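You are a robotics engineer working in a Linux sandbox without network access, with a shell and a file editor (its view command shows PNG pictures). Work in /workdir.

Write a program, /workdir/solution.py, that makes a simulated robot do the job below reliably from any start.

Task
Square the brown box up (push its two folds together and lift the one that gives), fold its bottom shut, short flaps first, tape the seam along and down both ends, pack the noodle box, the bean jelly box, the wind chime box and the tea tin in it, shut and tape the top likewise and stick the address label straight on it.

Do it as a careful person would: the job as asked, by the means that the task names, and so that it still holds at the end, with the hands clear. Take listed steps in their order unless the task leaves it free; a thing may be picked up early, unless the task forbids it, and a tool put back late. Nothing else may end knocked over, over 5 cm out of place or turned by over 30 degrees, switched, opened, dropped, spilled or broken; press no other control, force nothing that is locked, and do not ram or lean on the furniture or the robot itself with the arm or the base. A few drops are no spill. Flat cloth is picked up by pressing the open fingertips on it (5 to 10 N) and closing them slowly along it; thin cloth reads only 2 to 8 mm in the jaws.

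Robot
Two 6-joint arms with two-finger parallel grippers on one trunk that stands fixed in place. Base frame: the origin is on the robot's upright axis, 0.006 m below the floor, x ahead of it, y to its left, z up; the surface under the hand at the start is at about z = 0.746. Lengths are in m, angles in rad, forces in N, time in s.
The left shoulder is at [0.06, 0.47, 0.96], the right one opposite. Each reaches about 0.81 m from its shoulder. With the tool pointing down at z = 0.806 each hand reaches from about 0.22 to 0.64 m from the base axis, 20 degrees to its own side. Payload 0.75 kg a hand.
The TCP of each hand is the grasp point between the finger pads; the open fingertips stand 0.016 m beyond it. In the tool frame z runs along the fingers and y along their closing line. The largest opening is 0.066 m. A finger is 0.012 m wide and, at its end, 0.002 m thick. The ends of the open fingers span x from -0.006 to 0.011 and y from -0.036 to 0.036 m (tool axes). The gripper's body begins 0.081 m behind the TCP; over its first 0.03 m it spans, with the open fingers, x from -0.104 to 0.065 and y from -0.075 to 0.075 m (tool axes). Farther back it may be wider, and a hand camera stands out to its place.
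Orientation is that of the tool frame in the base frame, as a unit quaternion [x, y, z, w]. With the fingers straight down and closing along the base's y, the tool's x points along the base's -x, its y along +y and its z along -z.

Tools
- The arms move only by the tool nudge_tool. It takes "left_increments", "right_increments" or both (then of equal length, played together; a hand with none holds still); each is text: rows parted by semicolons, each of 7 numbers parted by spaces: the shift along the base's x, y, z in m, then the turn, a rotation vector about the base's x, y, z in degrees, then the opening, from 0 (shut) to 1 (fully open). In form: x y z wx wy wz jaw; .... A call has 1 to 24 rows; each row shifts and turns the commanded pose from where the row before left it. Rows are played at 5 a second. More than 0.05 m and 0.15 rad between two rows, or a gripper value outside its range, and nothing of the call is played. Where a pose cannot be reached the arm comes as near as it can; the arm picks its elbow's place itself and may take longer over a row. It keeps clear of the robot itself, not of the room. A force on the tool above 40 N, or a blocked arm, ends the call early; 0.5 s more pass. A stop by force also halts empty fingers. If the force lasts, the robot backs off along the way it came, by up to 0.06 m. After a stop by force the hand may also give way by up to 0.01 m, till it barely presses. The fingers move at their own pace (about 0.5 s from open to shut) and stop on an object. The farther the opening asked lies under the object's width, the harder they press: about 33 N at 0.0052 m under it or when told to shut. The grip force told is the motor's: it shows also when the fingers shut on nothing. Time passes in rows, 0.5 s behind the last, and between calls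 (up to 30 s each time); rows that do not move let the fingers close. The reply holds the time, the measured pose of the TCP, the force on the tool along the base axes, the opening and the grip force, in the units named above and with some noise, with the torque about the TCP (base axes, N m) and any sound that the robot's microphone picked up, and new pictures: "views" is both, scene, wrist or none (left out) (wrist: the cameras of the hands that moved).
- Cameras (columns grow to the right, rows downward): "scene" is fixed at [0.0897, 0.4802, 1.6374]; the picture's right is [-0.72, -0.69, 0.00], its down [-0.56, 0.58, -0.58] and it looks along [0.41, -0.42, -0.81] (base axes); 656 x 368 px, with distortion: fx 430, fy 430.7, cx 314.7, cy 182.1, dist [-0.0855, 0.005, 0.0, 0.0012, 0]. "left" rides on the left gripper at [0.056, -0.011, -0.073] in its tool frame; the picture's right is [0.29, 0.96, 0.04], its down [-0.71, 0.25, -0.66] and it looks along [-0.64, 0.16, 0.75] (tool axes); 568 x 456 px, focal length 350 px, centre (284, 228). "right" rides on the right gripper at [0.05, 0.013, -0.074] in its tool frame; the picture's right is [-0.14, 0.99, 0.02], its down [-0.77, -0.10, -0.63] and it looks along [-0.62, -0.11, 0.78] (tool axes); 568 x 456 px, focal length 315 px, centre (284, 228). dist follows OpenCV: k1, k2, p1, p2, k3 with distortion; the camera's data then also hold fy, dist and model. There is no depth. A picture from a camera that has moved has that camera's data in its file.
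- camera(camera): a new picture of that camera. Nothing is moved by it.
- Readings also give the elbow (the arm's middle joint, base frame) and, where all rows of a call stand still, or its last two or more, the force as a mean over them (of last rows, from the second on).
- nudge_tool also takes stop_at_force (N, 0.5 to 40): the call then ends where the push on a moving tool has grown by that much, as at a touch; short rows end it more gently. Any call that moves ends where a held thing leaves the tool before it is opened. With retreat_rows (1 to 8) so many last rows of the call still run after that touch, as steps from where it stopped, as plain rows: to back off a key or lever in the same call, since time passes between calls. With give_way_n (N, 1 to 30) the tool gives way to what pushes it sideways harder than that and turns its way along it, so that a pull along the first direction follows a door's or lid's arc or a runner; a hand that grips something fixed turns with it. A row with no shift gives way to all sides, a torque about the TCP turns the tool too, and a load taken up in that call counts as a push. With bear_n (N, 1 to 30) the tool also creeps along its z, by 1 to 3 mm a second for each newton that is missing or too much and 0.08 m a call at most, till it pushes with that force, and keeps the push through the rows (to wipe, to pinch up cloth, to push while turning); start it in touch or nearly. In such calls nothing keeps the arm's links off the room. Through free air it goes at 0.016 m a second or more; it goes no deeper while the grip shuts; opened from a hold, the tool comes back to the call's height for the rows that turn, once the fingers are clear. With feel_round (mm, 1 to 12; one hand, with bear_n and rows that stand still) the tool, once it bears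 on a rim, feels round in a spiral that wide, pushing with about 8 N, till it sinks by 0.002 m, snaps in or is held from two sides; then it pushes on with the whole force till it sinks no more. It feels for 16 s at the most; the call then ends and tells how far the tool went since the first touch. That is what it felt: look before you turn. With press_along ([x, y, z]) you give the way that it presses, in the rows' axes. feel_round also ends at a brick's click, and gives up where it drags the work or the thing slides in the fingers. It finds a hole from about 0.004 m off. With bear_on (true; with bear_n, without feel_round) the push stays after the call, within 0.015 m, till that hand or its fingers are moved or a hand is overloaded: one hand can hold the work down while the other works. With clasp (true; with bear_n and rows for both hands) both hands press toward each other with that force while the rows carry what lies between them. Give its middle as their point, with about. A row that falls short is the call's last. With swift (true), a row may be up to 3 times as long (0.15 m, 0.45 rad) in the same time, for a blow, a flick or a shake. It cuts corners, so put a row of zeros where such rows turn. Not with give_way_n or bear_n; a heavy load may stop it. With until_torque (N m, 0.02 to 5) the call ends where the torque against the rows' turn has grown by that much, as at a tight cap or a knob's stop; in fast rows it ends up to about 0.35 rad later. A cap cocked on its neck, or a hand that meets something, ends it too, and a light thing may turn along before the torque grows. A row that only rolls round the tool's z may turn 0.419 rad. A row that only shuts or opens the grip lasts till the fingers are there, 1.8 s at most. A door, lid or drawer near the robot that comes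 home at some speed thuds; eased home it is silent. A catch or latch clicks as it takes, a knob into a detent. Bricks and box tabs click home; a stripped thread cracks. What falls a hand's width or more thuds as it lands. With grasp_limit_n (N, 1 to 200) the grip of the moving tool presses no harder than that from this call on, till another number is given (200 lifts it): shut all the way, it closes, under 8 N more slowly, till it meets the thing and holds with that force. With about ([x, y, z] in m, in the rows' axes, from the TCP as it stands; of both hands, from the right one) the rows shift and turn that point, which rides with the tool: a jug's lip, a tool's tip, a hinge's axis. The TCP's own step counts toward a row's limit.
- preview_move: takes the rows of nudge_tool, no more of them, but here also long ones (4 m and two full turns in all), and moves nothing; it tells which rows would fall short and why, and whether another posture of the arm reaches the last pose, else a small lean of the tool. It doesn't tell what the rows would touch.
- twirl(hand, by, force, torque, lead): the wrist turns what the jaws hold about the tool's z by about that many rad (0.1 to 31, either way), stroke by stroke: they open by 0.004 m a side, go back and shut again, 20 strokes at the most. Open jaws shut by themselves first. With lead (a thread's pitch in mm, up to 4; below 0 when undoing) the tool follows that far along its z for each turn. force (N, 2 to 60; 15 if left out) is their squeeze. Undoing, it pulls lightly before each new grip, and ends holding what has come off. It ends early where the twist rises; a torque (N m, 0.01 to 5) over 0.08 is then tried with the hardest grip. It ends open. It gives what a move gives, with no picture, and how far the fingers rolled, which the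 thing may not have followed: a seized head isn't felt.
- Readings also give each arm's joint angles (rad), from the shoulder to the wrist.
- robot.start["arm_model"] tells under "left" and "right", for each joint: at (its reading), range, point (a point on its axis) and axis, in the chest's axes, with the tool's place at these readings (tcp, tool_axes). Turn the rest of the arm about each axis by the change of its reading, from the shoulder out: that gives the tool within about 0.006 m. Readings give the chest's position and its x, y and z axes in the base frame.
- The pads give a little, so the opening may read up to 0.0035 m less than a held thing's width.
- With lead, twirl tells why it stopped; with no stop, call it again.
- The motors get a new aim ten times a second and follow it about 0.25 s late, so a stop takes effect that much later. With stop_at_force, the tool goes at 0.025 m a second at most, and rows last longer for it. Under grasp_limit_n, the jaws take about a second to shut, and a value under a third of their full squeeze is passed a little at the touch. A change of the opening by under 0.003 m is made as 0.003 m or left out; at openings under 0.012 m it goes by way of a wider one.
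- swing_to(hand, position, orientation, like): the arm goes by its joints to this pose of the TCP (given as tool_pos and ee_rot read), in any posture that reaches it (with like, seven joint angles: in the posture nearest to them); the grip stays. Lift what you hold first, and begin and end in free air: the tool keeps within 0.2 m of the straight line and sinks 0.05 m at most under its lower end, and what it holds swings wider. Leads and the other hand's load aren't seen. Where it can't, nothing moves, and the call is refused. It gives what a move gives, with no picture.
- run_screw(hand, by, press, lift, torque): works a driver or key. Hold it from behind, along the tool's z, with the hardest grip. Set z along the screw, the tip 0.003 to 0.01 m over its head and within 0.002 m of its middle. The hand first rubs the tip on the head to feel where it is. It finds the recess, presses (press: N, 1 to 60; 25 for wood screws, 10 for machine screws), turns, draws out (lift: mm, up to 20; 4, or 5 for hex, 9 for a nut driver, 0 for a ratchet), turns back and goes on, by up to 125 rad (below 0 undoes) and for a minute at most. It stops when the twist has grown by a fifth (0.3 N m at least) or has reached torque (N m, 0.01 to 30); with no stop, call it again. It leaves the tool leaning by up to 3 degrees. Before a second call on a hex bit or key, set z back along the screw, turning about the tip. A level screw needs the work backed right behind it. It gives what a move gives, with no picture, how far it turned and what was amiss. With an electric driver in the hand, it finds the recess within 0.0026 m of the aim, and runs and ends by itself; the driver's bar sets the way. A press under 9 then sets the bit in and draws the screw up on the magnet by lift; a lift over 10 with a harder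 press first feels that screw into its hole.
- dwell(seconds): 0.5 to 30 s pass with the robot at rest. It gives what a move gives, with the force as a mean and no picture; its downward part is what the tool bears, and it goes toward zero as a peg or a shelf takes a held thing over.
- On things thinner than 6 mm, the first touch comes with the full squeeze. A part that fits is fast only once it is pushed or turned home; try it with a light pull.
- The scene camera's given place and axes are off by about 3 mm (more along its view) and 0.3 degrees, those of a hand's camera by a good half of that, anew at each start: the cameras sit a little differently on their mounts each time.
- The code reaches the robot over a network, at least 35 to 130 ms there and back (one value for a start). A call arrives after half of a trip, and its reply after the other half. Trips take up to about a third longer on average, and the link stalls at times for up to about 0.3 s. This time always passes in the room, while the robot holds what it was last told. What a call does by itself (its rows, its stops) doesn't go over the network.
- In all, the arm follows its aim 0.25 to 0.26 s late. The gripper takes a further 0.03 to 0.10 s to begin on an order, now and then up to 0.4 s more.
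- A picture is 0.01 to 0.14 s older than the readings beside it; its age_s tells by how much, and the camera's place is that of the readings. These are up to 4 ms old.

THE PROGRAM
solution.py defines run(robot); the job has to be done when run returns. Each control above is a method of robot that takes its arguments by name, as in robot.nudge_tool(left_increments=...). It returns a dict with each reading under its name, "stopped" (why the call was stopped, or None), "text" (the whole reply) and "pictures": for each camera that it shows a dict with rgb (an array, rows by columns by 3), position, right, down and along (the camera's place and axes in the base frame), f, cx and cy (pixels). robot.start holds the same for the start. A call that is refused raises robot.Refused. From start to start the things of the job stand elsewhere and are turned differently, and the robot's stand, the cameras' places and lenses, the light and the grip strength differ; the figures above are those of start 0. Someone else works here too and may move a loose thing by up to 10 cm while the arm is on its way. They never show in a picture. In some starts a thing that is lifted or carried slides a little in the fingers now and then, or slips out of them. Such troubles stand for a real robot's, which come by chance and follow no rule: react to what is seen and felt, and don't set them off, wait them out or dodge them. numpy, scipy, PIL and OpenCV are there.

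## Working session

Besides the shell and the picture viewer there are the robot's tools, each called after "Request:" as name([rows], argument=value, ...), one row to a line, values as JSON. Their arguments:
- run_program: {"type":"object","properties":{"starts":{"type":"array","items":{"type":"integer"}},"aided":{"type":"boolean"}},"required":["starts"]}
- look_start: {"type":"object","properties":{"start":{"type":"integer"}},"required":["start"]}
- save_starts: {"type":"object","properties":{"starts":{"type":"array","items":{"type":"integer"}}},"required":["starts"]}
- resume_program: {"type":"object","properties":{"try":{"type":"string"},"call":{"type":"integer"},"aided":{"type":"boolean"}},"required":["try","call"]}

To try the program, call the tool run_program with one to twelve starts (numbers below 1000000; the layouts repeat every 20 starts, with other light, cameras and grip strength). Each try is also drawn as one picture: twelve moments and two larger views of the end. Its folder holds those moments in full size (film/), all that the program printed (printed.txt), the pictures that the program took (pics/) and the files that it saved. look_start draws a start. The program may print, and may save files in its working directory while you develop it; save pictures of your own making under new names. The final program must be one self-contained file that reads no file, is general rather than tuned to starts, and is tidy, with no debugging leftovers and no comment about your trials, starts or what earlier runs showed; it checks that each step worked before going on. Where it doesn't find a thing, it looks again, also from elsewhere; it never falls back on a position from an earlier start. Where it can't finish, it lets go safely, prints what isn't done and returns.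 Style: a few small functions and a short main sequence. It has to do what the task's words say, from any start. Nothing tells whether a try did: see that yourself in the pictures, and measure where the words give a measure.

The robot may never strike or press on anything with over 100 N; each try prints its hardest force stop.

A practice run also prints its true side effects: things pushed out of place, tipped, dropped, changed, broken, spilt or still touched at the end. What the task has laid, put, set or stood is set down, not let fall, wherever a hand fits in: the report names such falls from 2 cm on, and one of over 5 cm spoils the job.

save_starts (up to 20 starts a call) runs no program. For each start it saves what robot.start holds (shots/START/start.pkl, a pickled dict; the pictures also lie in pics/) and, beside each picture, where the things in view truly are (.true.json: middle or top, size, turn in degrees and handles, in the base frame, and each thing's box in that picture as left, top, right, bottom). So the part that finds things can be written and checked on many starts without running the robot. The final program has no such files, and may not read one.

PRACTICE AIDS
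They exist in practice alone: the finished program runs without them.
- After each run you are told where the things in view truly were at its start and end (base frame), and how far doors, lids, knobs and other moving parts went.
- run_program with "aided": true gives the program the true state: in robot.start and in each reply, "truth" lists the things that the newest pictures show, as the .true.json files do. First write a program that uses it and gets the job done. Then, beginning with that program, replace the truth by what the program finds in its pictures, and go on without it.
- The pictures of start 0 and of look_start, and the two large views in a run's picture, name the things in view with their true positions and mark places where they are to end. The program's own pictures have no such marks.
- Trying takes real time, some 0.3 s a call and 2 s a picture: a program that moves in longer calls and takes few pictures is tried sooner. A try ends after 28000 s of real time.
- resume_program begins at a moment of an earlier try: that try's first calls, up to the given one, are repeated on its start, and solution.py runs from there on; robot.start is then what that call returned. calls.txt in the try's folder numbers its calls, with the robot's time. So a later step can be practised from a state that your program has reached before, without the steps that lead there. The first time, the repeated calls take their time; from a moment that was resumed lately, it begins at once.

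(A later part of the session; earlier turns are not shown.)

Request:
run_program(starts=[414,434,402,404,405,407])

```text
start 414: the program ran to its end; ended at 1525 s after 745 calls; force stops 0; side effects: none; picture: runs/193_start414/film.png
truly, at the start (base frame, m): brown box middle [0.49, 0.052, 0.737], turned -87.0 degrees; noodle box middle [0.544, 0.284, 0.751], turned 17.0 degrees; brown box inside top [0.445, 0.049, 0.818], turned -87.0 degrees; bean jelly box middle [0.428, 0.285, 0.75], turned -62.0 degrees; wind chime box middle [0.629, 0.416, 0.761], turned 140.0 degrees; tea tin middle [0.455, -0.286, 0.768], turned -91.0 degrees; address label middle [0.674, 0.254, 0.81], turned -100.0 degrees; brown box back bottom flap middle [0.408, -0.113, 0.746], turned to 0.0 degrees (shut 90.0, open 0.0); brown box right bottom flap middle [0.413, -0.148, 0.739], turned to -0.0 degrees (shut 90.0, open 0.0); brown box front bottom flap middle [0.399, 0.047, 0.737], turned to 0.0 degrees (shut 90.0, open 0.0); brown box back wall middle [0.499, -0.108, 0.746], turned to 178.0 degrees (shut 90.0, open 0.0); brown box left bottom flap middle [0.4, 0.082, 0.743], turned to 0.0 degrees (shut 90.0, open 0.0); brown box right wall middle [0.501, -0.143, 0.739], turned to 2.0 degrees (shut 90.0, open 0.0); brown box left wall middle [0.488, 0.087, 0.743], turned to 2.0 degrees (shut 90.0, open 0.0); brown box back top flap middle [0.59, -0.103, 0.746], turned to 0.0 degrees (shut 90.0, open 0.0); brown box right top flap middle [0.588, -0.138, 0.739], turned to -0.0 degrees (shut 90.0, open 0.0)
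truly, at the end (base frame, m): brown box middle [0.519, 0.041, 0.787], turned -37.0 degrees; address label middle [0.447, -0.048, 0.84], turned -127.0 degrees; magazine bundle middle [0.555, 0.552, 0.751], turned -82.0 degrees
truly, parts that move: brown box back bottom flap turns from 90 (shut) to 0 (open) degrees: 0 at the start, 0 to 90.3 on the way, 90 at the end; brown box right bottom flap turns from 90 (shut) to 0 (open) degrees: -0 at the start, -0 to 148 on the way, 89.7 at the end; brown box front bottom flap turns from 90 (shut) to 0 (open) degrees: 0 at the start, 0 to 90.3 on the way, 90 at the end; brown box back wall turns from 90 (shut) to 0 (open) degrees: 178 at the start, 45 to 178 on the way, 87.9 at the end; brown box left bottom flap turns from 90 (shut) to 0 (open) degrees: 0 at the start, 0 to 147.3 on the way, 89.7 at the end; brown box right wall turns from 90 (shut) to 0 (open) degrees: 2 at the start, 2 to 135 on the way, 92.1 at the end; brown box left wall turns from 90 (shut) to 0 (open) degrees: 2 at the start, 2 to 135 on the way, 92.1 at the end; brown box back top flap turns from 90 (shut) to 0 (open) degrees: 0 at the start, -87.7 to 90.5 on the way, 90.2 at the end

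start 434: the program ran to its end; ended at 1455 s after 736 calls; force stops 0; side effects: none; picture: runs/193_start434/film.png
truly, at the start (base frame, m): brown box middle [0.49, 0.052, 0.737], turned -87.0 degrees; noodle box middle [0.544, 0.284, 0.751], turned 17.0 degrees; brown box inside top [0.445, 0.049, 0.818], turned -87.0 degrees; bean jelly box middle [0.428, 0.285, 0.75], turned -62.0 degrees; wind chime box middle [0.629, 0.416, 0.761], turned 140.0 degrees; tea tin middle [0.455, -0.286, 0.768], turned -91.0 degrees; address label middle [0.674, 0.254, 0.81], turned -100.0 degrees; magazine bundle middle [0.555, 0.552, 0.751], turned -82.0 degrees; label feeder middle [0.699, 0.25, 0.772], turned -100.0 degrees; brown box back bottom flap middle [0.408, -0.113, 0.746], turned to 0.0 degrees (shut 90.0, open 0.0); brown box front bottom flap middle [0.399, 0.047, 0.737], turned to 0.0 degrees (shut 90.0, open 0.0); brown box left bottom flap middle [0.4, 0.082, 0.743], turned to 0.0 degrees (shut 90.0, open 0.0); brown box left wall middle [0.488, 0.087, 0.743], turned to 2.0 degrees (shut 90.0, open 0.0); brown box left top flap middle [0.575, 0.092, 0.743], turned to 0.0 degrees (shut 90.0, open 0.0); brown box back wall middle [0.499, -0.108, 0.746], turned to 178.0 degrees (shut 90.0, open 0.0); brown box front top flap middle [0.581, 0.057, 0.737], turned to 0.0 degrees (shut 90.0, open 0.0)
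truly, at the end (base frame, m): brown box middle [0.517, 0.043, 0.787], turned -37.0 degrees; address label middle [0.444, -0.044, 0.84], turned -128.0 degrees; magazine bundle middle [0.555, 0.552, 0.751], turned -82.0 degrees
truly, parts that move: brown box back bottom flap turns from 90 (shut) to 0 (open) degrees: 0 at the start, 0 to 90.3 on the way, 90 at the end; brown box front bottom flap turns from 90 (shut) to 0 (open) degrees: 0 at the start, -0.7 to 90.3 on the way, 90 at the end; brown box left bottom flap turns from 90 (shut) to 0 (open) degrees: 0 at the start, 0 to 147.9 on the way, 89.7 at the end; brown box left wall turns from 90 (shut) to 0 (open) degrees: 2 at the start, 2 to 135 on the way, 92.1 at the end; brown box left top flap turns from 90 (shut) to 0 (open) degrees: 0 at the start, -65 to 101.5 on the way, 89.9 at the end; brown box back wall turns from 90 (shut) to 0 (open) degrees: 178 at the start, 45 to 178 on the way, 87.9 at the end; brown box front top flap turns from 90 (shut) to 0 (open) degrees: 0 at the start, -90.9 to 90.3 on the way, 90.2 at the end; brown box back top flap turns from 90 (shut) to 0 (open) degrees: 0 at the start, -85.7 to 90.5 on the way, 90.2 at the end

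start 402: the program ran to its end; ended at 1986 s after 1089 calls; force stops 2, the hardest at 41 N; side effects: none; picture: runs/193_start402/film.png
truly, at the start (base frame, m): noodle box middle [0.429, 0.162, 0.75], turned -95.0 degrees; brown box inside top [0.446, 0.001, 0.817], turned -111.0 degrees; bean jelly box middle [0.382, 0.294, 0.749], turned 29.0 degrees; wind chime box middle [0.638, 0.335, 0.762], turned 141.0 degrees; tea tin middle [0.292, -0.268, 0.768], turned -104.0 degrees; address label middle [0.606, 0.189, 0.808], turned -100.0 degrees; brown box back bottom flap middle [0.345, -0.132, 0.745], turned to 0.0 degrees (shut 90.0, open 0.0); brown box back wall middle [0.431, -0.164, 0.745], turned to 178.0 degrees (shut 90.0, open 0.0); brown box left bottom flap middle [0.418, 0.049, 0.742], turned to 0.0 degrees (shut 90.0, open 0.0); brown box front bottom flap middle [0.402, 0.017, 0.735], turned to 0.0 degrees (shut 90.0, open 0.0); brown box back top flap middle [0.516, -0.197, 0.745], turned to 0.0 degrees (shut 90.0, open 0.0); label feeder middle [0.631, 0.185, 0.771], turned -100.0 degrees; brown box left wall middle [0.5, 0.018, 0.742], turned to 2.0 degrees (shut 90.0, open 0.0)
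truly, at the end (base frame, m): brown box middle [0.477, 0.034, 0.786], turned -40.0 degrees; address label middle [0.397, -0.056, 0.838], turned -130.0 degrees; red tape gun middle [0.529, -0.438, 0.762], turned -29.0 degrees; magazine bundle middle [0.577, 0.485, 0.751], turned -97.0 degrees; recycling crate middle [0.546, -0.663, 0.766], turned -96.0 degrees
truly, parts that move: brown box back bottom flap turns from 90 (shut) to 0 (open) degrees: 0 at the start, 0 to 90.3 on the way, 90.1 at the end; brown box back wall turns from 90 (shut) to 0 (open) degrees: 178 at the start, 45 to 178 on the way, 87.9 at the end; brown box left bottom flap turns from 90 (shut) to 0 (open) degrees: 0 at the start, 0 to 143.7 on the way, 89.7 at the end; brown box front bottom flap turns from 90 (shut) to 0 (open) degrees: 0 at the start, 0 to 90.3 on the way, 90 at the end; brown box back top flap turns from 90 (shut) to 0 (open) degrees: 0 at the start, -86.5 to 90.5 on the way, 90.2 at the end; brown box left wall turns from 90 (shut) to 0 (open) degrees: 2 at the start, 2 to 135 on the way, 92.1 at the end; brown box left top flap turns from 90 (shut) to 0 (open) degrees: 0 at the start, -65.3 to 102.2 on the way, 89.9 at the end; brown box front top flap turns from 90 (shut) to 0 (open) degrees: 0 at the start, -89.8 to 90.3 on the way, 90.2 at the end

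start 404: the program ran to its end; ended at 1556 s after 751 calls; force stops 0; side effects: none; picture: runs/193_start404/film.png
truly, at the start (base frame, m): brown box middle [0.475, 0.079, 0.742], turned -94.0 degrees; noodle box middle [0.447, 0.241, 0.756], turned -88.0 degrees; brown box inside top [0.431, 0.082, 0.823], turned -94.0 degrees; bean jelly box middle [0.513, 0.395, 0.755], turned -31.0 degrees; wind chime box middle [0.371, 0.489, 0.767], turned 61.0 degrees; tea tin middle [0.325, -0.253, 0.775], turned -92.0 degrees; address label middle [0.641, 0.298, 0.815], turned -94.0 degrees; brown box back bottom flap middle [0.373, -0.075, 0.751], turned to 0.0 degrees (shut 90.0, open 0.0); brown box right bottom flap middle [0.374, -0.11, 0.744], turned to -0.0 degrees (shut 90.0, open 0.0); brown box back wall middle [0.464, -0.081, 0.751], turned to 178.0 degrees (shut 90.0, open 0.0); brown box front bottom flap middle [0.384, 0.085, 0.742], turned to 0.0 degrees (shut 90.0, open 0.0); brown box right wall middle [0.462, -0.116, 0.744], turned to 2.0 degrees (shut 90.0, open 0.0); brown box left bottom flap middle [0.39, 0.12, 0.748], turned to 0.0 degrees (shut 90.0, open 0.0); brown box left wall middle [0.478, 0.114, 0.748], turned to 2.0 degrees (shut 90.0, open 0.0); brown box back top flap middle [0.555, -0.087, 0.751], turned to 0.0 degrees (shut 90.0, open 0.0); brown box right top flap middle [0.549, -0.122, 0.744], turned to -0.0 degrees (shut 90.0, open 0.0)
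truly, at the end (base frame, m): brown box middle [0.468, 0.041, 0.792], turned -37.0 degrees; address label middle [0.394, -0.05, 0.845], turned -127.0 degrees; red tape gun middle [0.493, -0.352, 0.769], turned 36.0 degrees; magazine bundle middle [0.576, 0.576, 0.758], turned 86.0 degrees
truly, parts that move: brown box back bottom flap turns from 90 (shut) to 0 (open) degrees: 0 at the start, -0.1 to 90.3 on the way, 90 at the end; brown box right bottom flap turns from 90 (shut) to 0 (open) degrees: -0 at the start, -0 to 147.7 on the way, 89.7 at the end; brown box back wall turns from 90 (shut) to 0 (open) degrees: 178 at the start, 45 to 178 on the way, 87.8 at the end; brown box front bottom flap turns from 90 (shut) to 0 (open) degrees: 0 at the start, -1.4 to 90.3 on the way, 90 at the end; brown box right wall turns from 90 (shut) to 0 (open) degrees: 2 at the start, 2 to 135 on the way, 92.2 at the end; brown box left bottom flap turns from 90 (shut) to 0 (open) degrees: 0 at the start, 0 to 148 on the way, 89.7 at the end; brown box left wall turns from 90 (shut) to 0 (open) degrees: 2 at the start, 2 to 135 on the way, 92.2 at the end; brown box back top flap turns from 90 (shut) to 0 (open) degrees: 0 at the start, -87.5 to 90.5 on the way, 90.2 at the end

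start 405: the program ran to its end; ended at 1526 s after 753 calls; force stops 0; side effects: none; picture: runs/193_start405/film.png
truly, at the start (base frame, m): noodle box middle [0.458, 0.28, 0.758], turned 175.0 degrees; brown box inside top [0.329, -0.039, 0.826], turned -70.0 degrees; bean jelly box middle [0.356, 0.148, 0.757], turned -86.0 degrees; wind chime box middle [0.318, 0.316, 0.768], turned -117.0 degrees; tea tin middle [0.279, -0.338, 0.776], turned -95.0 degrees; address label middle [0.564, 0.249, 0.818], turned -120.0 degrees; brown box back bottom flap middle [0.34, -0.205, 0.754], turned to 0.0 degrees (shut 90.0, open 0.0); brown box front bottom flap middle [0.285, -0.055, 0.744], turned to 0.0 degrees (shut 90.0, open 0.0); brown box back wall middle [0.426, -0.174, 0.754], turned to 178.0 degrees (shut 90.0, open 0.0); brown box left bottom flap middle [0.277, -0.021, 0.751], turned to 0.0 degrees (shut 90.0, open 0.0); brown box left wall middle [0.359, 0.009, 0.751], turned to 2.0 degrees (shut 90.0, open 0.0); brown box right bottom flap middle [0.356, -0.237, 0.747], turned to -0.0 degrees (shut 90.0, open 0.0); brown box back top flap middle [0.512, -0.143, 0.754], turned to 0.0 degrees (shut 90.0, open 0.0); brown box front top flap middle [0.457, 0.007, 0.744], turned to 0.0 degrees (shut 90.0, open 0.0); brown box left top flap middle [0.441, 0.039, 0.751], turned to 0.0 degrees (shut 90.0, open 0.0); label feeder middle [0.586, 0.236, 0.78], turned -120.0 degrees
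truly, at the end (base frame, m): brown box middle [0.476, 0.04, 0.795], turned -37.0 degrees; address label middle [0.403, -0.049, 0.847], turned -126.0 degrees; magazine bundle middle [0.512, 0.474, 0.759], turned -85.0 degrees; red tape gun middle [0.498, -0.373, 0.771], turned 50.0 degrees; recycling crate middle [0.552, -0.66, 0.775], turned -93.0 degrees
truly, parts that move: brown box back bottom flap turns from 90 (shut) to 0 (open) degrees: 0 at the start, 0 to 90.3 on the way, 90 at the end; brown box front bottom flap turns from 90 (shut) to 0 (open) degrees: 0 at the start, -0.4 to 90.3 on the way, 90 at the end; brown box back wall turns from 90 (shut) to 0 (open) degrees: 178 at the start, 45 to 178 on the way, 87.9 at the end; brown box left bottom flap turns from 90 (shut) to 0 (open) degrees: 0 at the start, 0 to 147.8 on the way, 89.7 at the end; brown box left wall turns from 90 (shut) to 0 (open) degrees: 2 at the start, 2 to 135 on the way, 92.1 at the end; brown box right bottom flap turns from 90 (shut) to 0 (open) degrees: -0 at the start, -0.1 to 147.1 on the way, 89.7 at the end; brown box back top flap turns from 90 (shut) to 0 (open) degrees: 0 at the start, -86.9 to 90.5 on the way, 90.2 at the end; brown box front top flap turns from 90 (shut) to 0 (open) degrees: 0 at the start, -90.3 to 90.3 on the way, 90.2 at the end

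start 407: the program ran to its end; ended at 1374 s after 691 calls; force stops 0; side effects: none; picture: runs/193_start407/film.png
truly, at the start (base frame, m): brown box middle [0.408, 0.0, 0.734], turned -92.0 degrees; noodle box middle [0.359, 0.19, 0.747], turned -71.0 degrees; brown box inside top [0.363, 0.002, 0.815], turned -92.0 degrees; bean jelly box middle [0.491, 0.348, 0.746], turned 104.0 degrees; wind chime box middle [0.297, 0.438, 0.758], turned -158.0 degrees; tea tin middle [0.269, -0.338, 0.766], turned -99.0 degrees; address label middle [0.567, 0.223, 0.807], turned -92.0 degrees; brown box back bottom flap middle [0.31, -0.156, 0.743], turned to 0.0 degrees (shut 90.0, open 0.0); brown box front bottom flap middle [0.317, 0.003, 0.734], turned to 0.0 degrees (shut 90.0, open 0.0); brown box left bottom flap middle [0.322, 0.038, 0.74], turned to 0.0 degrees (shut 90.0, open 0.0); brown box back wall middle [0.401, -0.16, 0.743], turned to 178.0 degrees (shut 90.0, open 0.0); brown box left wall middle [0.409, 0.035, 0.74], turned to 2.0 degrees (shut 90.0, open 0.0); brown box back top flap middle [0.493, -0.164, 0.743], turned to 0.0 degrees (shut 90.0, open 0.0); brown box front top flap middle [0.499, -0.004, 0.734], turned to 0.0 degrees (shut 90.0, open 0.0); brown box left top flap middle [0.497, 0.031, 0.74], turned to 0.0 degrees (shut 90.0, open 0.0); label feeder middle [0.593, 0.222, 0.769], turned -92.0 degrees
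truly, at the end (base frame, m): brown box middle [0.474, 0.03, 0.784], turned -37.0 degrees; address label middle [0.398, -0.063, 0.837], turned -127.0 degrees; red tape gun middle [0.435, -0.417, 0.761], turned -6.0 degrees; magazine bundle middle [0.509, 0.488, 0.75], turned -93.0 degrees
truly, parts that move: brown box back bottom flap turns from 90 (shut) to 0 (open) degrees: 0 at the start, -0.5 to 90.3 on the way, 90 at the end; brown box front bottom flap turns from 90 (shut) to 0 (open) degrees: 0 at the start, -0.3 to 90.3 on the way, 90 at the end; brown box left bottom flap turns from 90 (shut) to 0 (open) degrees: 0 at the start, 0 to 148.1 on the way, 89.7 at the end; brown box back wall turns from 90 (shut) to 0 (open) degrees: 178 at the start, 45 to 178 on the way, 87.9 at the end; brown box left wall turns from 90 (shut) to 0 (open) degrees: 2 at the start, 2 to 135 on the way, 92.1 at the end; brown box back top flap turns from 90 (shut) to 0 (open) degrees: 0 at the start, -88.9 to 90.5 on the way, 90.2 at the end; brown box front top flap turns from 90 (shut) to 0 (open) degrees: 0 at the start, -87.8 to 90.3 on the way, 90.2 at the end; brown box left top flap turns from 90 (shut) to 0 (open) degrees: 0 at the start, -63.9 to 101 on the way, 89.9 at the end
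```

```bash
cd /workdir && wc -l solution.py && ls runs | tail -12 && ls runs/193_start402 && cat runs/193_start402/printed.txt | head
```

```text
2360 solution.py
189_start314
189_start321
189_start334
190_start314
191_start314
192_start19
193_start402
193_start404
193_start405
193_start407
193_start414
193_start434
calls.txt
film
film.png
pics
printed.txt
solution.py
```

View /workdir/runs/193_start402/film.png

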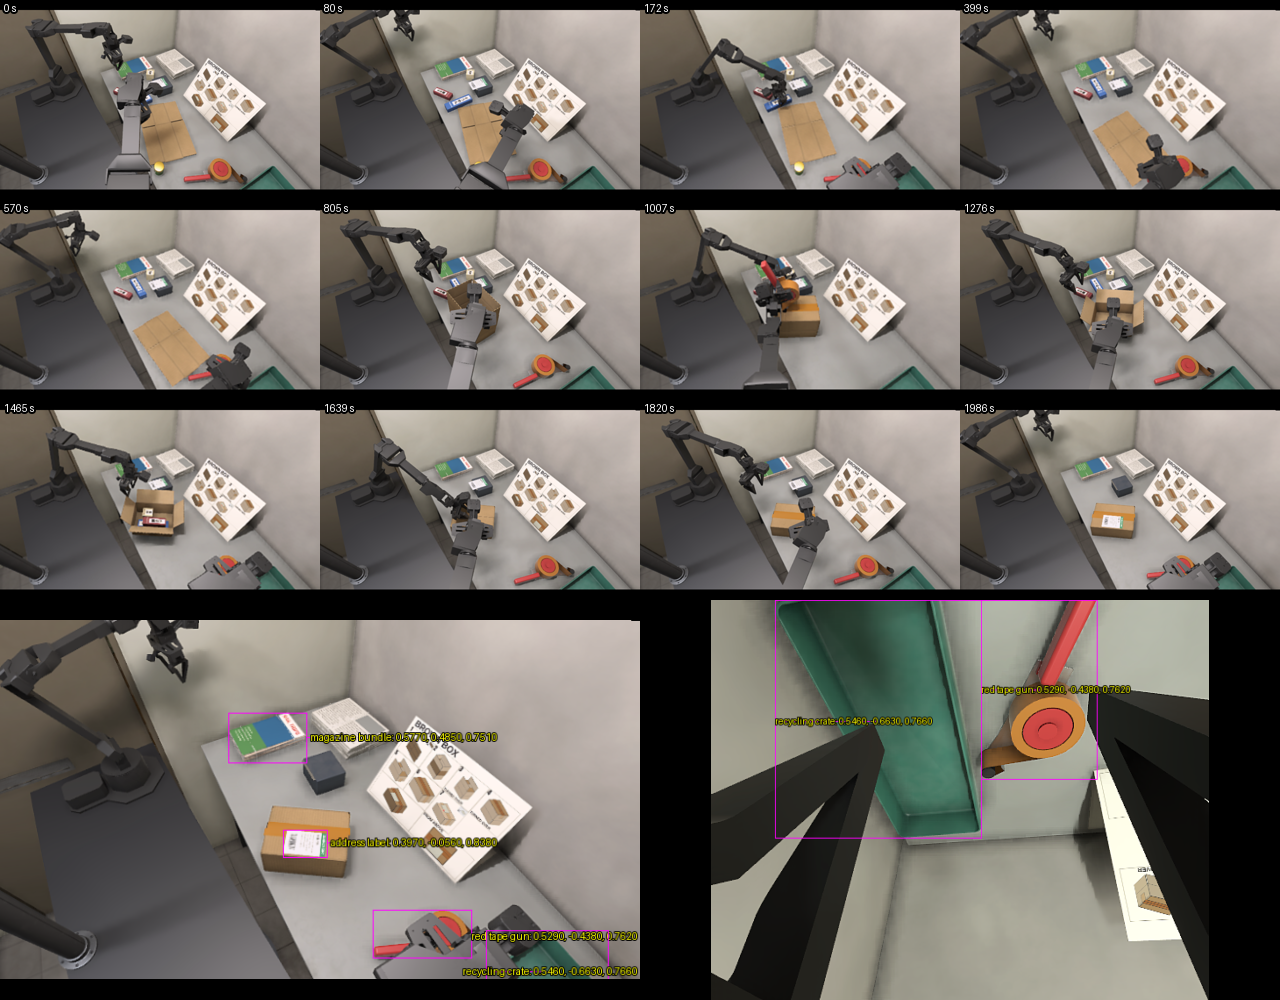

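```bash
cd /workdir && ls runs/193_start402/film; ls runs/193_start402/pics | grep -v json | head -80 | tr '\n' ' '; grep -n "swing_to" runs/193_start402/calls.txt | cut -c1-120 | head -20; wc -l src/*.py; cat src/j_main.py
```

```text
00_0s.png
01_80s.png
02_172s.png
03_399s.png
04_570s.png
05_805s.png
06_1007s.png
07_1276s.png
08_1465s.png
09_1639s.png
10_1820s.png
11_1986s.png
000_left.png 000_right.png 000_scene.png 006_left.png 009_left.png 013_left.png 016_left.png 020_left.png 023_left.png 028_right.png 032_right.png 035_right.png 039_right.png 042_right.png 046_scene.png 050_left.png 052_scene.png 055_left.png 059_left.png 062_left.png 065_scene.png 068_left.png 074_right.png 076_scene.png 079_right.png 084_right.png 087_right.png 090_scene.png 094_right.png 099_left.png 1028_right.png 102_left.png 1031_right.png 1034_right.png 1037_right.png 1040_left.png 1043_right.png 1046_scene.png 1049_left.png 1052_right.png 1054_scene.png 1057_left.png 1060_right.png 1063_left.png 1066_left.png 1079_right.png 108_left.png 1097_left.png 1101_right.png 1103_scene.png 1106_right.png 1109_right.png 1112_right.png 1115_right.png 1118_right.png 1123_right.png 1132_right.png 1135_right.png 121_left.png 125_left.png 133_left.png 150_right.png 153_right.png 159_right.png 173_right.png 176_right.png 179_right.png 183_right.png 190_right.png 201_right.png 204_right.png 213_left.png 217_right.png 219_scene.png 222_right.png 225_right.png 228_right.png 232_right.png 237_right.png 255_left.png 1:1 1.7 s swing_to
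2:2 3.8 s swing_to
95:95 142.1 s swing_to
105:105 158.7 s swing_to
208:208 353.7 s swing_to
212:212 358.6 s swing_to
279:279 449.1 s swing_to
283:283 453.7 s swing_to
827:827 1499.2 s swing_to
1015:1015 1855.8 s swing_to
   179 src/a_geom.py
   382 src/b_arm.py
   268 src/c_view.py
   152 src/d_things.py
   268 src/e_bench.py
   300 src/f_hands.py
   459 src/g_box.py
   187 src/h_tape.py
    87 src/i_label.py
    82 src/j_main.py
  2364 total
# ---------------------------------------------------------------- the job

def seal_bottom(bench):
    fold_long_flaps(bench)
    tape_seam(bench)


def seal_top(bench):
    shut_top(bench)
    tape_seam(bench)


def put_back(bench, arm):
    """Return what a hand holds aloft to where it was taken."""
    if not arm.held or arm.width < 0.01 or (arm.at @ arm.held.T)[2, 3] < bench.table[2, 3] + 0.012:
        return
    bench.go(arm, raised(arm.aim, 0.04), speed=0.05)
    if arm.held.kind is GUN:
        put_gun(bench)
    else:
        T = bench.things[arm.held.kind].T @ inv(arm.held.T)
        put(bench, arm, [over(arm, T, ABOVE), raised(T, 0.04), T], OPEN)


def withdraw(bench):
    """Take the hands clear of the work. Flaps that were held down spring back."""
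    was_held = bench.left.busy
    for arm in bench.arms[::-1]:
        put_back(bench, arm)
        let_go(bench, arm)
    if was_held:
        bench.box.upper[LONG] = np.minimum(bench.box.upper[LONG], 90 * KEPT)
    for arm in bench.arms:
        with suppress(Trouble):
            bench.park(arm)


def find_box_anew(bench, likely):
    for box in likely:
        with suppress(Trouble):
            bench.box = box
            return bench.find_box(corner=12, flaps=8)
    raise Trouble("the box is not to be found")


def persist(bench, step):
    """Take a step. Where it does not work, let go, look at the box again and begin the step anew."""
    before = bench.box
    for last in (False, False, True):
        try:
            return step(bench)
        except Trouble:
            withdraw(bench)
            if last:
                raise
            if before:
                find_box_anew(bench, [bench.box, before])
                bench.look_round()


JOB = {
    "finding the things": [Bench.survey],
    "squaring the box up": [lay_out_goods, square_up],
    "folding and taping the bottom": [stand_up, fold_short_flaps, turn_aslant, seal_bottom],
    "turning the box over": [partial(again, attempt=fetch_gun), turn_across, lay_on_side, set_upright, turn_aslant, spread_flaps],
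    **{"packing the " + kind.name: [partial(again, attempt=partial(pack, kind=kind))] for kind in GOODS},
    "shutting and taping the top": [seal_top],
    "sticking the label on": [partial(again, attempt=fetch_gun), stick_label],
    "putting the tape gun back": [partial(again, attempt=return_gun)],
}


def run(robot):
    bench, to_do = Bench(robot), list(JOB)
    try:
        while to_do:
            for step in JOB[to_do[0]]:
                persist(bench, step)
            to_do.pop(0)
        withdraw(bench)
    except Trouble as trouble:
        print(f"Stopped, because {trouble}. Not done: {', '.join(to_do) or 'nothing'}.")
```

```bash
cd /workdir && sed -n 1,175p src/g_box.py
```

```text
# ---------------------------------------------------------------- squaring, turning and folding the box

ASTRIDE = 0.046  # the opening of a hand that holds both long flaps down
KEPT = 0.55  # the share of a bend that a crease keeps


def left_fold(bench):
    """The frame on the table under the left fold of the lying box, with x toward the right fold."""
    x, y, _ = apply(bench.box.wall(3), (0, -HALF[0], 0))
    return level(x, y, bench.table[2, 3], yaw_of(bench.box.T))


def to_right_fold(corner):
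    return 2 * vec(HALF[0] + HALF[1] * cos(corner), 0, HALF[1] * sin(corner))


def tube(ground, corner):
    """The box as it lies with its left fold on that frame."""
    x, y, _ = apply(ground, to_right_fold(corner) / 2)
    return lying_carton(x, y, ground[2, 3], yaw_of(ground), corner)


def find_tube(bench, ground, corner):
    bench.box = tube(ground, corner)
    return bench.find_box(corner=15).corner


def squaring_place(bench):
    """Make room for bending the box square, and tell where its left fold is to lie for that."""
    places = [level(bench.work_spot[0], y, bench.table[2, 3], ACROSS) for y in np.linspace(0.1, 0, 11)]
    place = max(places, key=lambda T: clearance(span(T, (-0.16, -0.06, 0), (0.36, 0.06, 0.03)).skin, bench.loose(TIN), 0.01))
    make_room(bench, skins(tube(place, 28).blocks()))
    return place


def is_awkward(bench):
    """Whether the flat box lies with a fold too far off, or too near to the label feeder."""
    ground = left_fold(bench)
    folds = ground[:3, 3], apply(ground, to_right_fold(2))
    return (max(norm((fold - arm.shoulder)[:2]) for fold, arm in zip(folds, bench.arms)) > 0.595
            or clearance(span(ground, (-0.11, -0.05, 0.04), (0, 0.05, 0.08)).skin, bench.things[LABEL].blocks()) < -0.012)


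def draw_to(bench, place):
    """Draw the flat box along the table by its near flaps."""
    def on_card(arm, box, force, up, opening, bearing):
        x, y, _ = apply(box.T, (arm.sign * 0.165, 0, 0.105))
        T = grasp(level(x, y, place[2, 3] + 2 * CARD, yaw_of(box.T) - ACROSS + arm.sign * bearing), 5)
        return arm.pressing(T, -force * Z) if force else over(arm, T, up)

    way = under_way(bench, tube(place, 2), 0)
    make_room(bench, np.vstack([skins(box.blocks()) for box in way[1::2]]))
    stages = [(way[0], 0, ABOVE), (way[0], 0, 0.02), *((box, 9, 0) for box in way), (way[-1], 0, 0.02), (way[-1], 0, ABOVE)]
    prepare(bench, dict.fromkeys(bench.arms, on_card), stages, opening=[0.03], bearing=(50, 25, 0))(stages, 0.05)
    find_tube(bench, place, 2)


def push_folds(bench, aim_up):
    """Push the right fold toward the left one, behind which the left hand stands, and lift it.

    The box gives only to a push right on the creases, so the hands first feel for the table. aim_up shifts the right hand's push.
    """
    def on_fold(arm, rise, force, out=0, up=0, *, opening, along, first_lean, back):
        leans, ups = ((first_lean, first_lean, 14, 30, 15), (aim_up, 0.006, *[0.012] * 3)) if arm is bench.right else \
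            ((18, 18, 25, 35, 45), (-0.002, -0.002, 0, 0.008, 0.011))
        lean, higher = (np.interp(rise, (0, 4, 17, 35, 80), values) for values in (leans, ups))
        across = to_right_fold(flat + rise)
        point = across * (arm is bench.right) + (arm.sign * (out - 0.001), along, felt[arm] + higher + up)
        tool = tip_at(slid(rise) @ shift(point) @ turn(X, 0 if opening else back), (0, 0, 0),
                      (-arm.sign * sin(lean), 0, -cos(lean)), -arm.sign * Y)
        return arm.pressing(tool @ shift(0.005, 0, 0), -force * arm.sign * slid(rise)[:3, :3] @ unit(across))

    def slid(rise):
        """The box is slid to its place as it opens."""
        return blend(ground, place, ramp(rise, 24, 80 - flat))

    def beside(up):
        return Each((0, 0, 0, up), (0, 0, 0.019, up - 0.008))

    def length():
        return apart(bench.left.at @ TIP, bench.right.at @ TIP)[0]

    place, felt = squaring_place(bench), dict.fromkeys(bench.arms, 0)
    ground, flat = left_fold(bench) @ shift(-0.009, 0, 0), max(bench.box.corner, 2)
    approach = [beside(ABOVE), beside(0.036)]
    squeeze = [Each((0, 0), (0, 0, 0.019)), Each((0, 0), (0, 1)), (0, 6), (4, 9), *[(4, 22)] * 5, (17, 11)]
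    lift = [(rise, max(11 - rise / 8, 3)) for rise in np.linspace(24, 80 - flat, 9)]
    leave = [(80 - flat, 0, out, up) for out, up in ((0.02, 0.005), (0.04, 0.04), (0.04, ABOVE))]
    advance = prepare(bench, dict.fromkeys(bench.arms, on_fold), approach + squeeze + lift + leave, opening=[0.04, 0],
                      along=(0, -0.015, 0.015), first_lean=(8, 0), back=(0, 15, 30, 45))
    advance(approach)
    felt.update({arm: feel_table(bench, arm) - ground[2, 3] for arm in bench.arms})
    advance(squeeze[:3], 0.03)
    first_length = length()
    advance(squeeze[3:], 0.03)
    print("gives", first_length - length())
    if not 0.0065 < first_length - length() < 0.025:
        advance([(17, 0, 0.02, 0.02), (17, 0, 0.02, ABOVE)], 0.04)
        return find_tube(bench, ground, flat)
    advance(lift, 0.05)
    bench.wait(8)
    advance(leave, 0.04)
    return find_tube(bench, slid(80), 40)


def overbend(bench):
    """Take the right fold between the fingertips and bring it well past square, since the card springs back."""
    def as_stop(arm, corner, out, force, away, opening, back):
        lean = min(corner, 102)
        slope, up = (np.interp(lean, (50, 85, 102), values) for values in ((58, 46, 27), (0.008, 0.016, 0.042)))
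        wall = ground @ shift(0, 0, CARD) @ turn(Y, -lean)
        point = pose(apply(wall, (up, 0, CARD + 0.001)), ground[:3, :3]) @ turn(X, back)
        tool = tip_at(point, (-away, 0, 0), (cos(slope), 0, -sin(slope)), -Z) @ shift(0, 0, -out)
        return arm.pressing(raised(tool, away), -wall[:3, 2] * 4 * force * ramp(corner, first, 85))

    def on_fold(arm, corner, out, force, away, opening, back):
        slope = np.interp(corner, (40, 90, 170), (52, 45, 85))
        upper_tip = to_right_fold(corner) + (-np.interp(corner, (45, 85), (0.04, inset)), 0, 2 * CARD)
        tool = tip_at(ground, upper_tip, (-cos(slope), 0, -sin(slope)), Z) @ shift(0, -width(corner, away) / 2, -out)
        push = -vec(np.interp(corner, (30, 80, 110, 125), (1, 6, 6, 2)), 0, np.interp(corner, (50, 85, 112, 128), (0, 6, 14, 9)))
        return arm.pressing(tool, ground[:3, :3] @ push * force)

    def width(corner, away):
        """Once the left hand is away, only the upper finger bears on the box."""
        return 0.06 if away > 0.1 else 2 * (inset * sin(max(corner, 90) / 2) + CARD * cos(max(corner, 90) / 2))

    ground, first, inset = left_fold(bench), bench.box.corner, 0.026
    approach = [(first, 0.06, 0, 0.1), (first, 0.02, 0, 0), (first, 0, 0, 0)]
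    bend = [(corner, 0, 1, 0) for corner in np.linspace(first, 102, 7)[1:]] + [(114, 0, 1, 0.1)]
    press = [(corner, 0, 1, 0.15) for corner in (114, 122, 128, 134)]
    unbend = [(corner, 0, 0.2, 0.15) for corner in np.linspace(134, 87, 5)] + [(90, 0.05, 0, 0.15)]
    advance = prepare(bench, {bench.left: as_stop, bench.right: on_fold}, approach + bend + press + unbend, opening=[0],
                      back=(0, 12, 24))
    bench.grip([bench.right], width(first, 0) + 0.012)
    advance(approach, 0.05)
    for stage in bend:
        bench.right.opening = width(*stage[::3])
        with suppress(Missed):  # the fold may leave the fingertips
            advance([stage], 0.06)
    bench.grip([bench.right], width(*press[0][::3]))
    advance(press, 0.06)
    bench.wait(14)
    advance(unbend, 0.06)
    return find_tube(bench, ground, 85)


def square_up(bench):
    if bench.box.corner < 20 and is_awkward(bench):
        draw_to(bench, squaring_place(bench))
    if bench.box.corner < 20 and not any(push_folds(bench, aim_up) > 20 for aim_up in (-0.001, 0.001, -0.002, 0.002, 0, 0.003)):
        raise Trouble("the box does not open")
    if bench.box.corner < 83 and not any(overbend(bench) > 83 for _ in range(3)):
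        raise Trouble("the box does not come square")


def on_work_spot(bench, yaw):
    return bench.box.at(level(*bench.work_spot, 0, yaw)).resting(bench.table[2, 3])


def under_way(bench, last, lift):
    """The box on its way to being like the given one."""
    box = bench.box
    return [Carton(blend(box.T, last.T, t), box.corner, box.upper + t * (last.upper - box.upper),
                   box.lower).resting(bench.table[2, 3] + lift) for t in np.linspace(0, 1, 8)]


def roll_box(bench, last):
    """Lift the box by its ends and roll its near side up. The fingertips hold only while they stand square to the card."""
    def on_end(arm, carton, gap, up, opening, slant):
        point = arm.sign * (END + 0.001 + gap) * X + upward * (0, 0.035, 0.036 - 0.028 * sin(slant))
        back = upward * (0, sin(slant), cos(slant))
        tool = tip_at(carton.T, point, -arm.sign * X - 0.09 * back, np.cross(arm.sign * X, back))
        return raised(tool, up) if gap else arm.pressing(tool, -9 * arm.sign * carton.T[:3, 0])

    first = bench.box
```

```bash
cd /workdir && ls runs/193_start402/pics | grep -v json | sort -n | awk -F_ '$1>140 && $1<420' | tr '\n' ' '; sed -n 136,360p runs/193_start402/calls.txt | cut -c1-40 | awk '{printf "%s:%s:%s ", $1,$2,substr($4,1,3)}'
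```

```text
150_right.png 153_right.png 159_right.png 173_right.png 176_right.png 179_right.png 183_right.png 190_right.png 201_right.png 204_right.png 213_left.png 217_right.png 219_scene.png 222_right.png 225_right.png 228_right.png 232_right.png 237_right.png 255_left.png 259_right.png 261_scene.png 264_left.png 267_left.png 270_left.png 273_left.png 276_left.png 279_left.png 284_right.png 287_right.png 290_right.png 293_right.png 296_right.png 299_scene.png 302_right.png 305_right.png 311_right.png 330_left.png 333_right.png 335_scene.png 338_left.png 341_left.png 344_left.png 347_left.png 350_left.png 353_left.png 358_right.png 361_right.png 364_right.png 367_right.png 370_right.png 373_scene.png 376_right.png 379_right.png 382_right.png 385_right.png 389_right.png 392_right.png 395_left.png 398_left.png 401_left.png 404_left.png 407_left.png 411_left.png 415_right.png 418_right.png 136:223.1:nud 137:226.3:nud 138:231.0:nud 139:232.4:nud 140:234.8:nud 141:236.1:nud 142:238.3:nud 143:240.8:nud 144:241.9:dwe 145:242.0:cam 146:244.7:nud 147:245.8:dwe 148:245.9:cam 149:248.3:nud 150:249.4:dwe 151:249.5:cam 152:252.0:nud 153:253.1:dwe 154:253.2:cam 155:257.6:nud 156:261.5:nud 157:265.3:nud 158:266.7:nud 159:267.9:dwe 160:268.0:cam 161:269.0:nud 162:270.6:nud 163:271.9:nud 164:273.3:nud 165:274.3:nud 166:276.9:nud 167:281.8:nud 168:286.6:nud 169:287.8:dwe 170:287.9:cam 171:290.6:nud 172:291.7:dwe 173:291.8:cam 174:296.4:nud 175:300.0:nud 176:304.0:nud 177:308.1:nud 178:311.9:nud 179:313.1:nud 180:314.2:dwe 181:314.4:cam 182:316.7:nud 183:317.8:dwe 184:317.9:cam 185:319.0:dwe 186:319.1:cam 187:324.1:nud 188:325.2:dwe 189:325.3:cam 190:328.0:nud 191:329.1:dwe 192:329.2:cam 193:331.7:nud 194:332.8:dwe 195:332.9:cam 196:335.4:nud 197:336.5:dwe 198:336.6:cam 199:343.8:nud 200:345.9:nud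 201:347.3:nud 202:348.4:dwe 203:348.5:cam 204:349.6:nud 205:350.4:nud 206:352.0:nud 207:352.9:nud 208:353.7:swi 209:354.9:nud 210:356.5:nud 211:357.7:nud 212:358.6:swi 213:359.6:nud 214:361.2:nud 215:362.4:nud 216:364.9:nud 217:367.6:nud 218:371.7:nud 219:372.8:dwe 220:372.9:cam 221:376.1:nud 222:377.2:dwe 223:377.3:cam 224:378.4:dwe 225:378.5:cam 226:381.4:nud 227:382.5:dwe 228:382.6:cam 229:384.5:nud 230:385.6:dwe 231:385.7:cam 232:387.6:nud 233:388.7:dwe 234:388.9:cam 235:390.3:nud 236:391.4:dwe 237:391.6:cam 238:393.7:nud 239:394.8:dwe 240:394.9:cam 241:396.6:nud 242:397.7:dwe 243:397.8:cam 244:399.3:nud 245:402.6:nud 246:403.7:dwe 247:403.8:cam 248:405.5:nud 249:406.6:dwe 250:406.7:cam 251:408.6:nud 252:409.7:dwe 253:409.8:cam 254:411.7:nud 255:412.8:dwe 256:412.9:cam 257:414.6:nud 258:415.8:dwe 259:415.9:cam 260:417.6:nud 261:418.7:dwe 262:418.8:cam 263:429.0:nud 264:430.1:dwe 265:430.2:cam 266:432.9:nud 267:434.0:dwe 268:434.1:cam 269:437.9:nud 270:440.6:nud 271:442.0:nud 272:443.1:dwe 273:443.2:cam 274:444.3:nud 275:445.1:nud 276:445.9:nud 277:447.3:nud 278:448.3:nud 279:449.1:swi 280:450.1:nud 281:451.7:nud 282:452.9:nud 283:453.7:swi 284:454.8:nud 285:456.5:nud 286:457.7:nud 287:460.2:nud 288:462.9:nud 289:467.0:nud 290:468.1:dwe 291:468.2:cam 292:471.4:nud 293:472.5:dwe 294:472.6:cam 295:473.7:dwe 296:473.8:cam 297:476.8:nud 298:477.9:dwe 299:478.0:cam 300:479.9:nud 301:481.0:dwe 302:481.1:cam 303:483.0:nud 304:484.1:dwe 305:484.2:cam 306:485.7:nud 307:486.8:dwe 308:486.9:cam 309:489.0:nud 310:490.1:dwe 311:490.2:cam 312:491.7:nud 313:492.9:dwe 314:493.0:cam 315:494.4:nud 316:497.8:nud 317:498.9:dwe 318:499.0:cam 319:500.6:nud 320:501.8:dwe 321:501.9:cam 322:503.8:nud 323:504.9:dwe 324:505.0:cam 325:506.9:nud 326:508.0:dwe 327:508.1:cam 328:509.8:nud 329:510.9:dwe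 330:511.0:cam 331:512.7:nud 332:513.8:dwe 333:513.9:cam 334:524.1:nud 335:525.2:dwe 336:525.3:cam 337:528.1:nud 338:529.2:dwe 339:529.3:cam 340:531.8:nud 341:532.9:dwe 342:533.0:cam 343:535.5:nud 344:536.7:dwe 345:536.8:cam 346:540.1:nud 347:541.3:dwe 348:541.4:cam 349:544.3:nud 350:545.4:dwe 351:545.5:cam 352:552.2:nud 353:553.3:dwe 354:553.4:cam 355:555.5:nud 356:556.6:dwe 357:556.7:cam 358:558.4:nud 359:559.5:dwe 360:559.6:cam 
```

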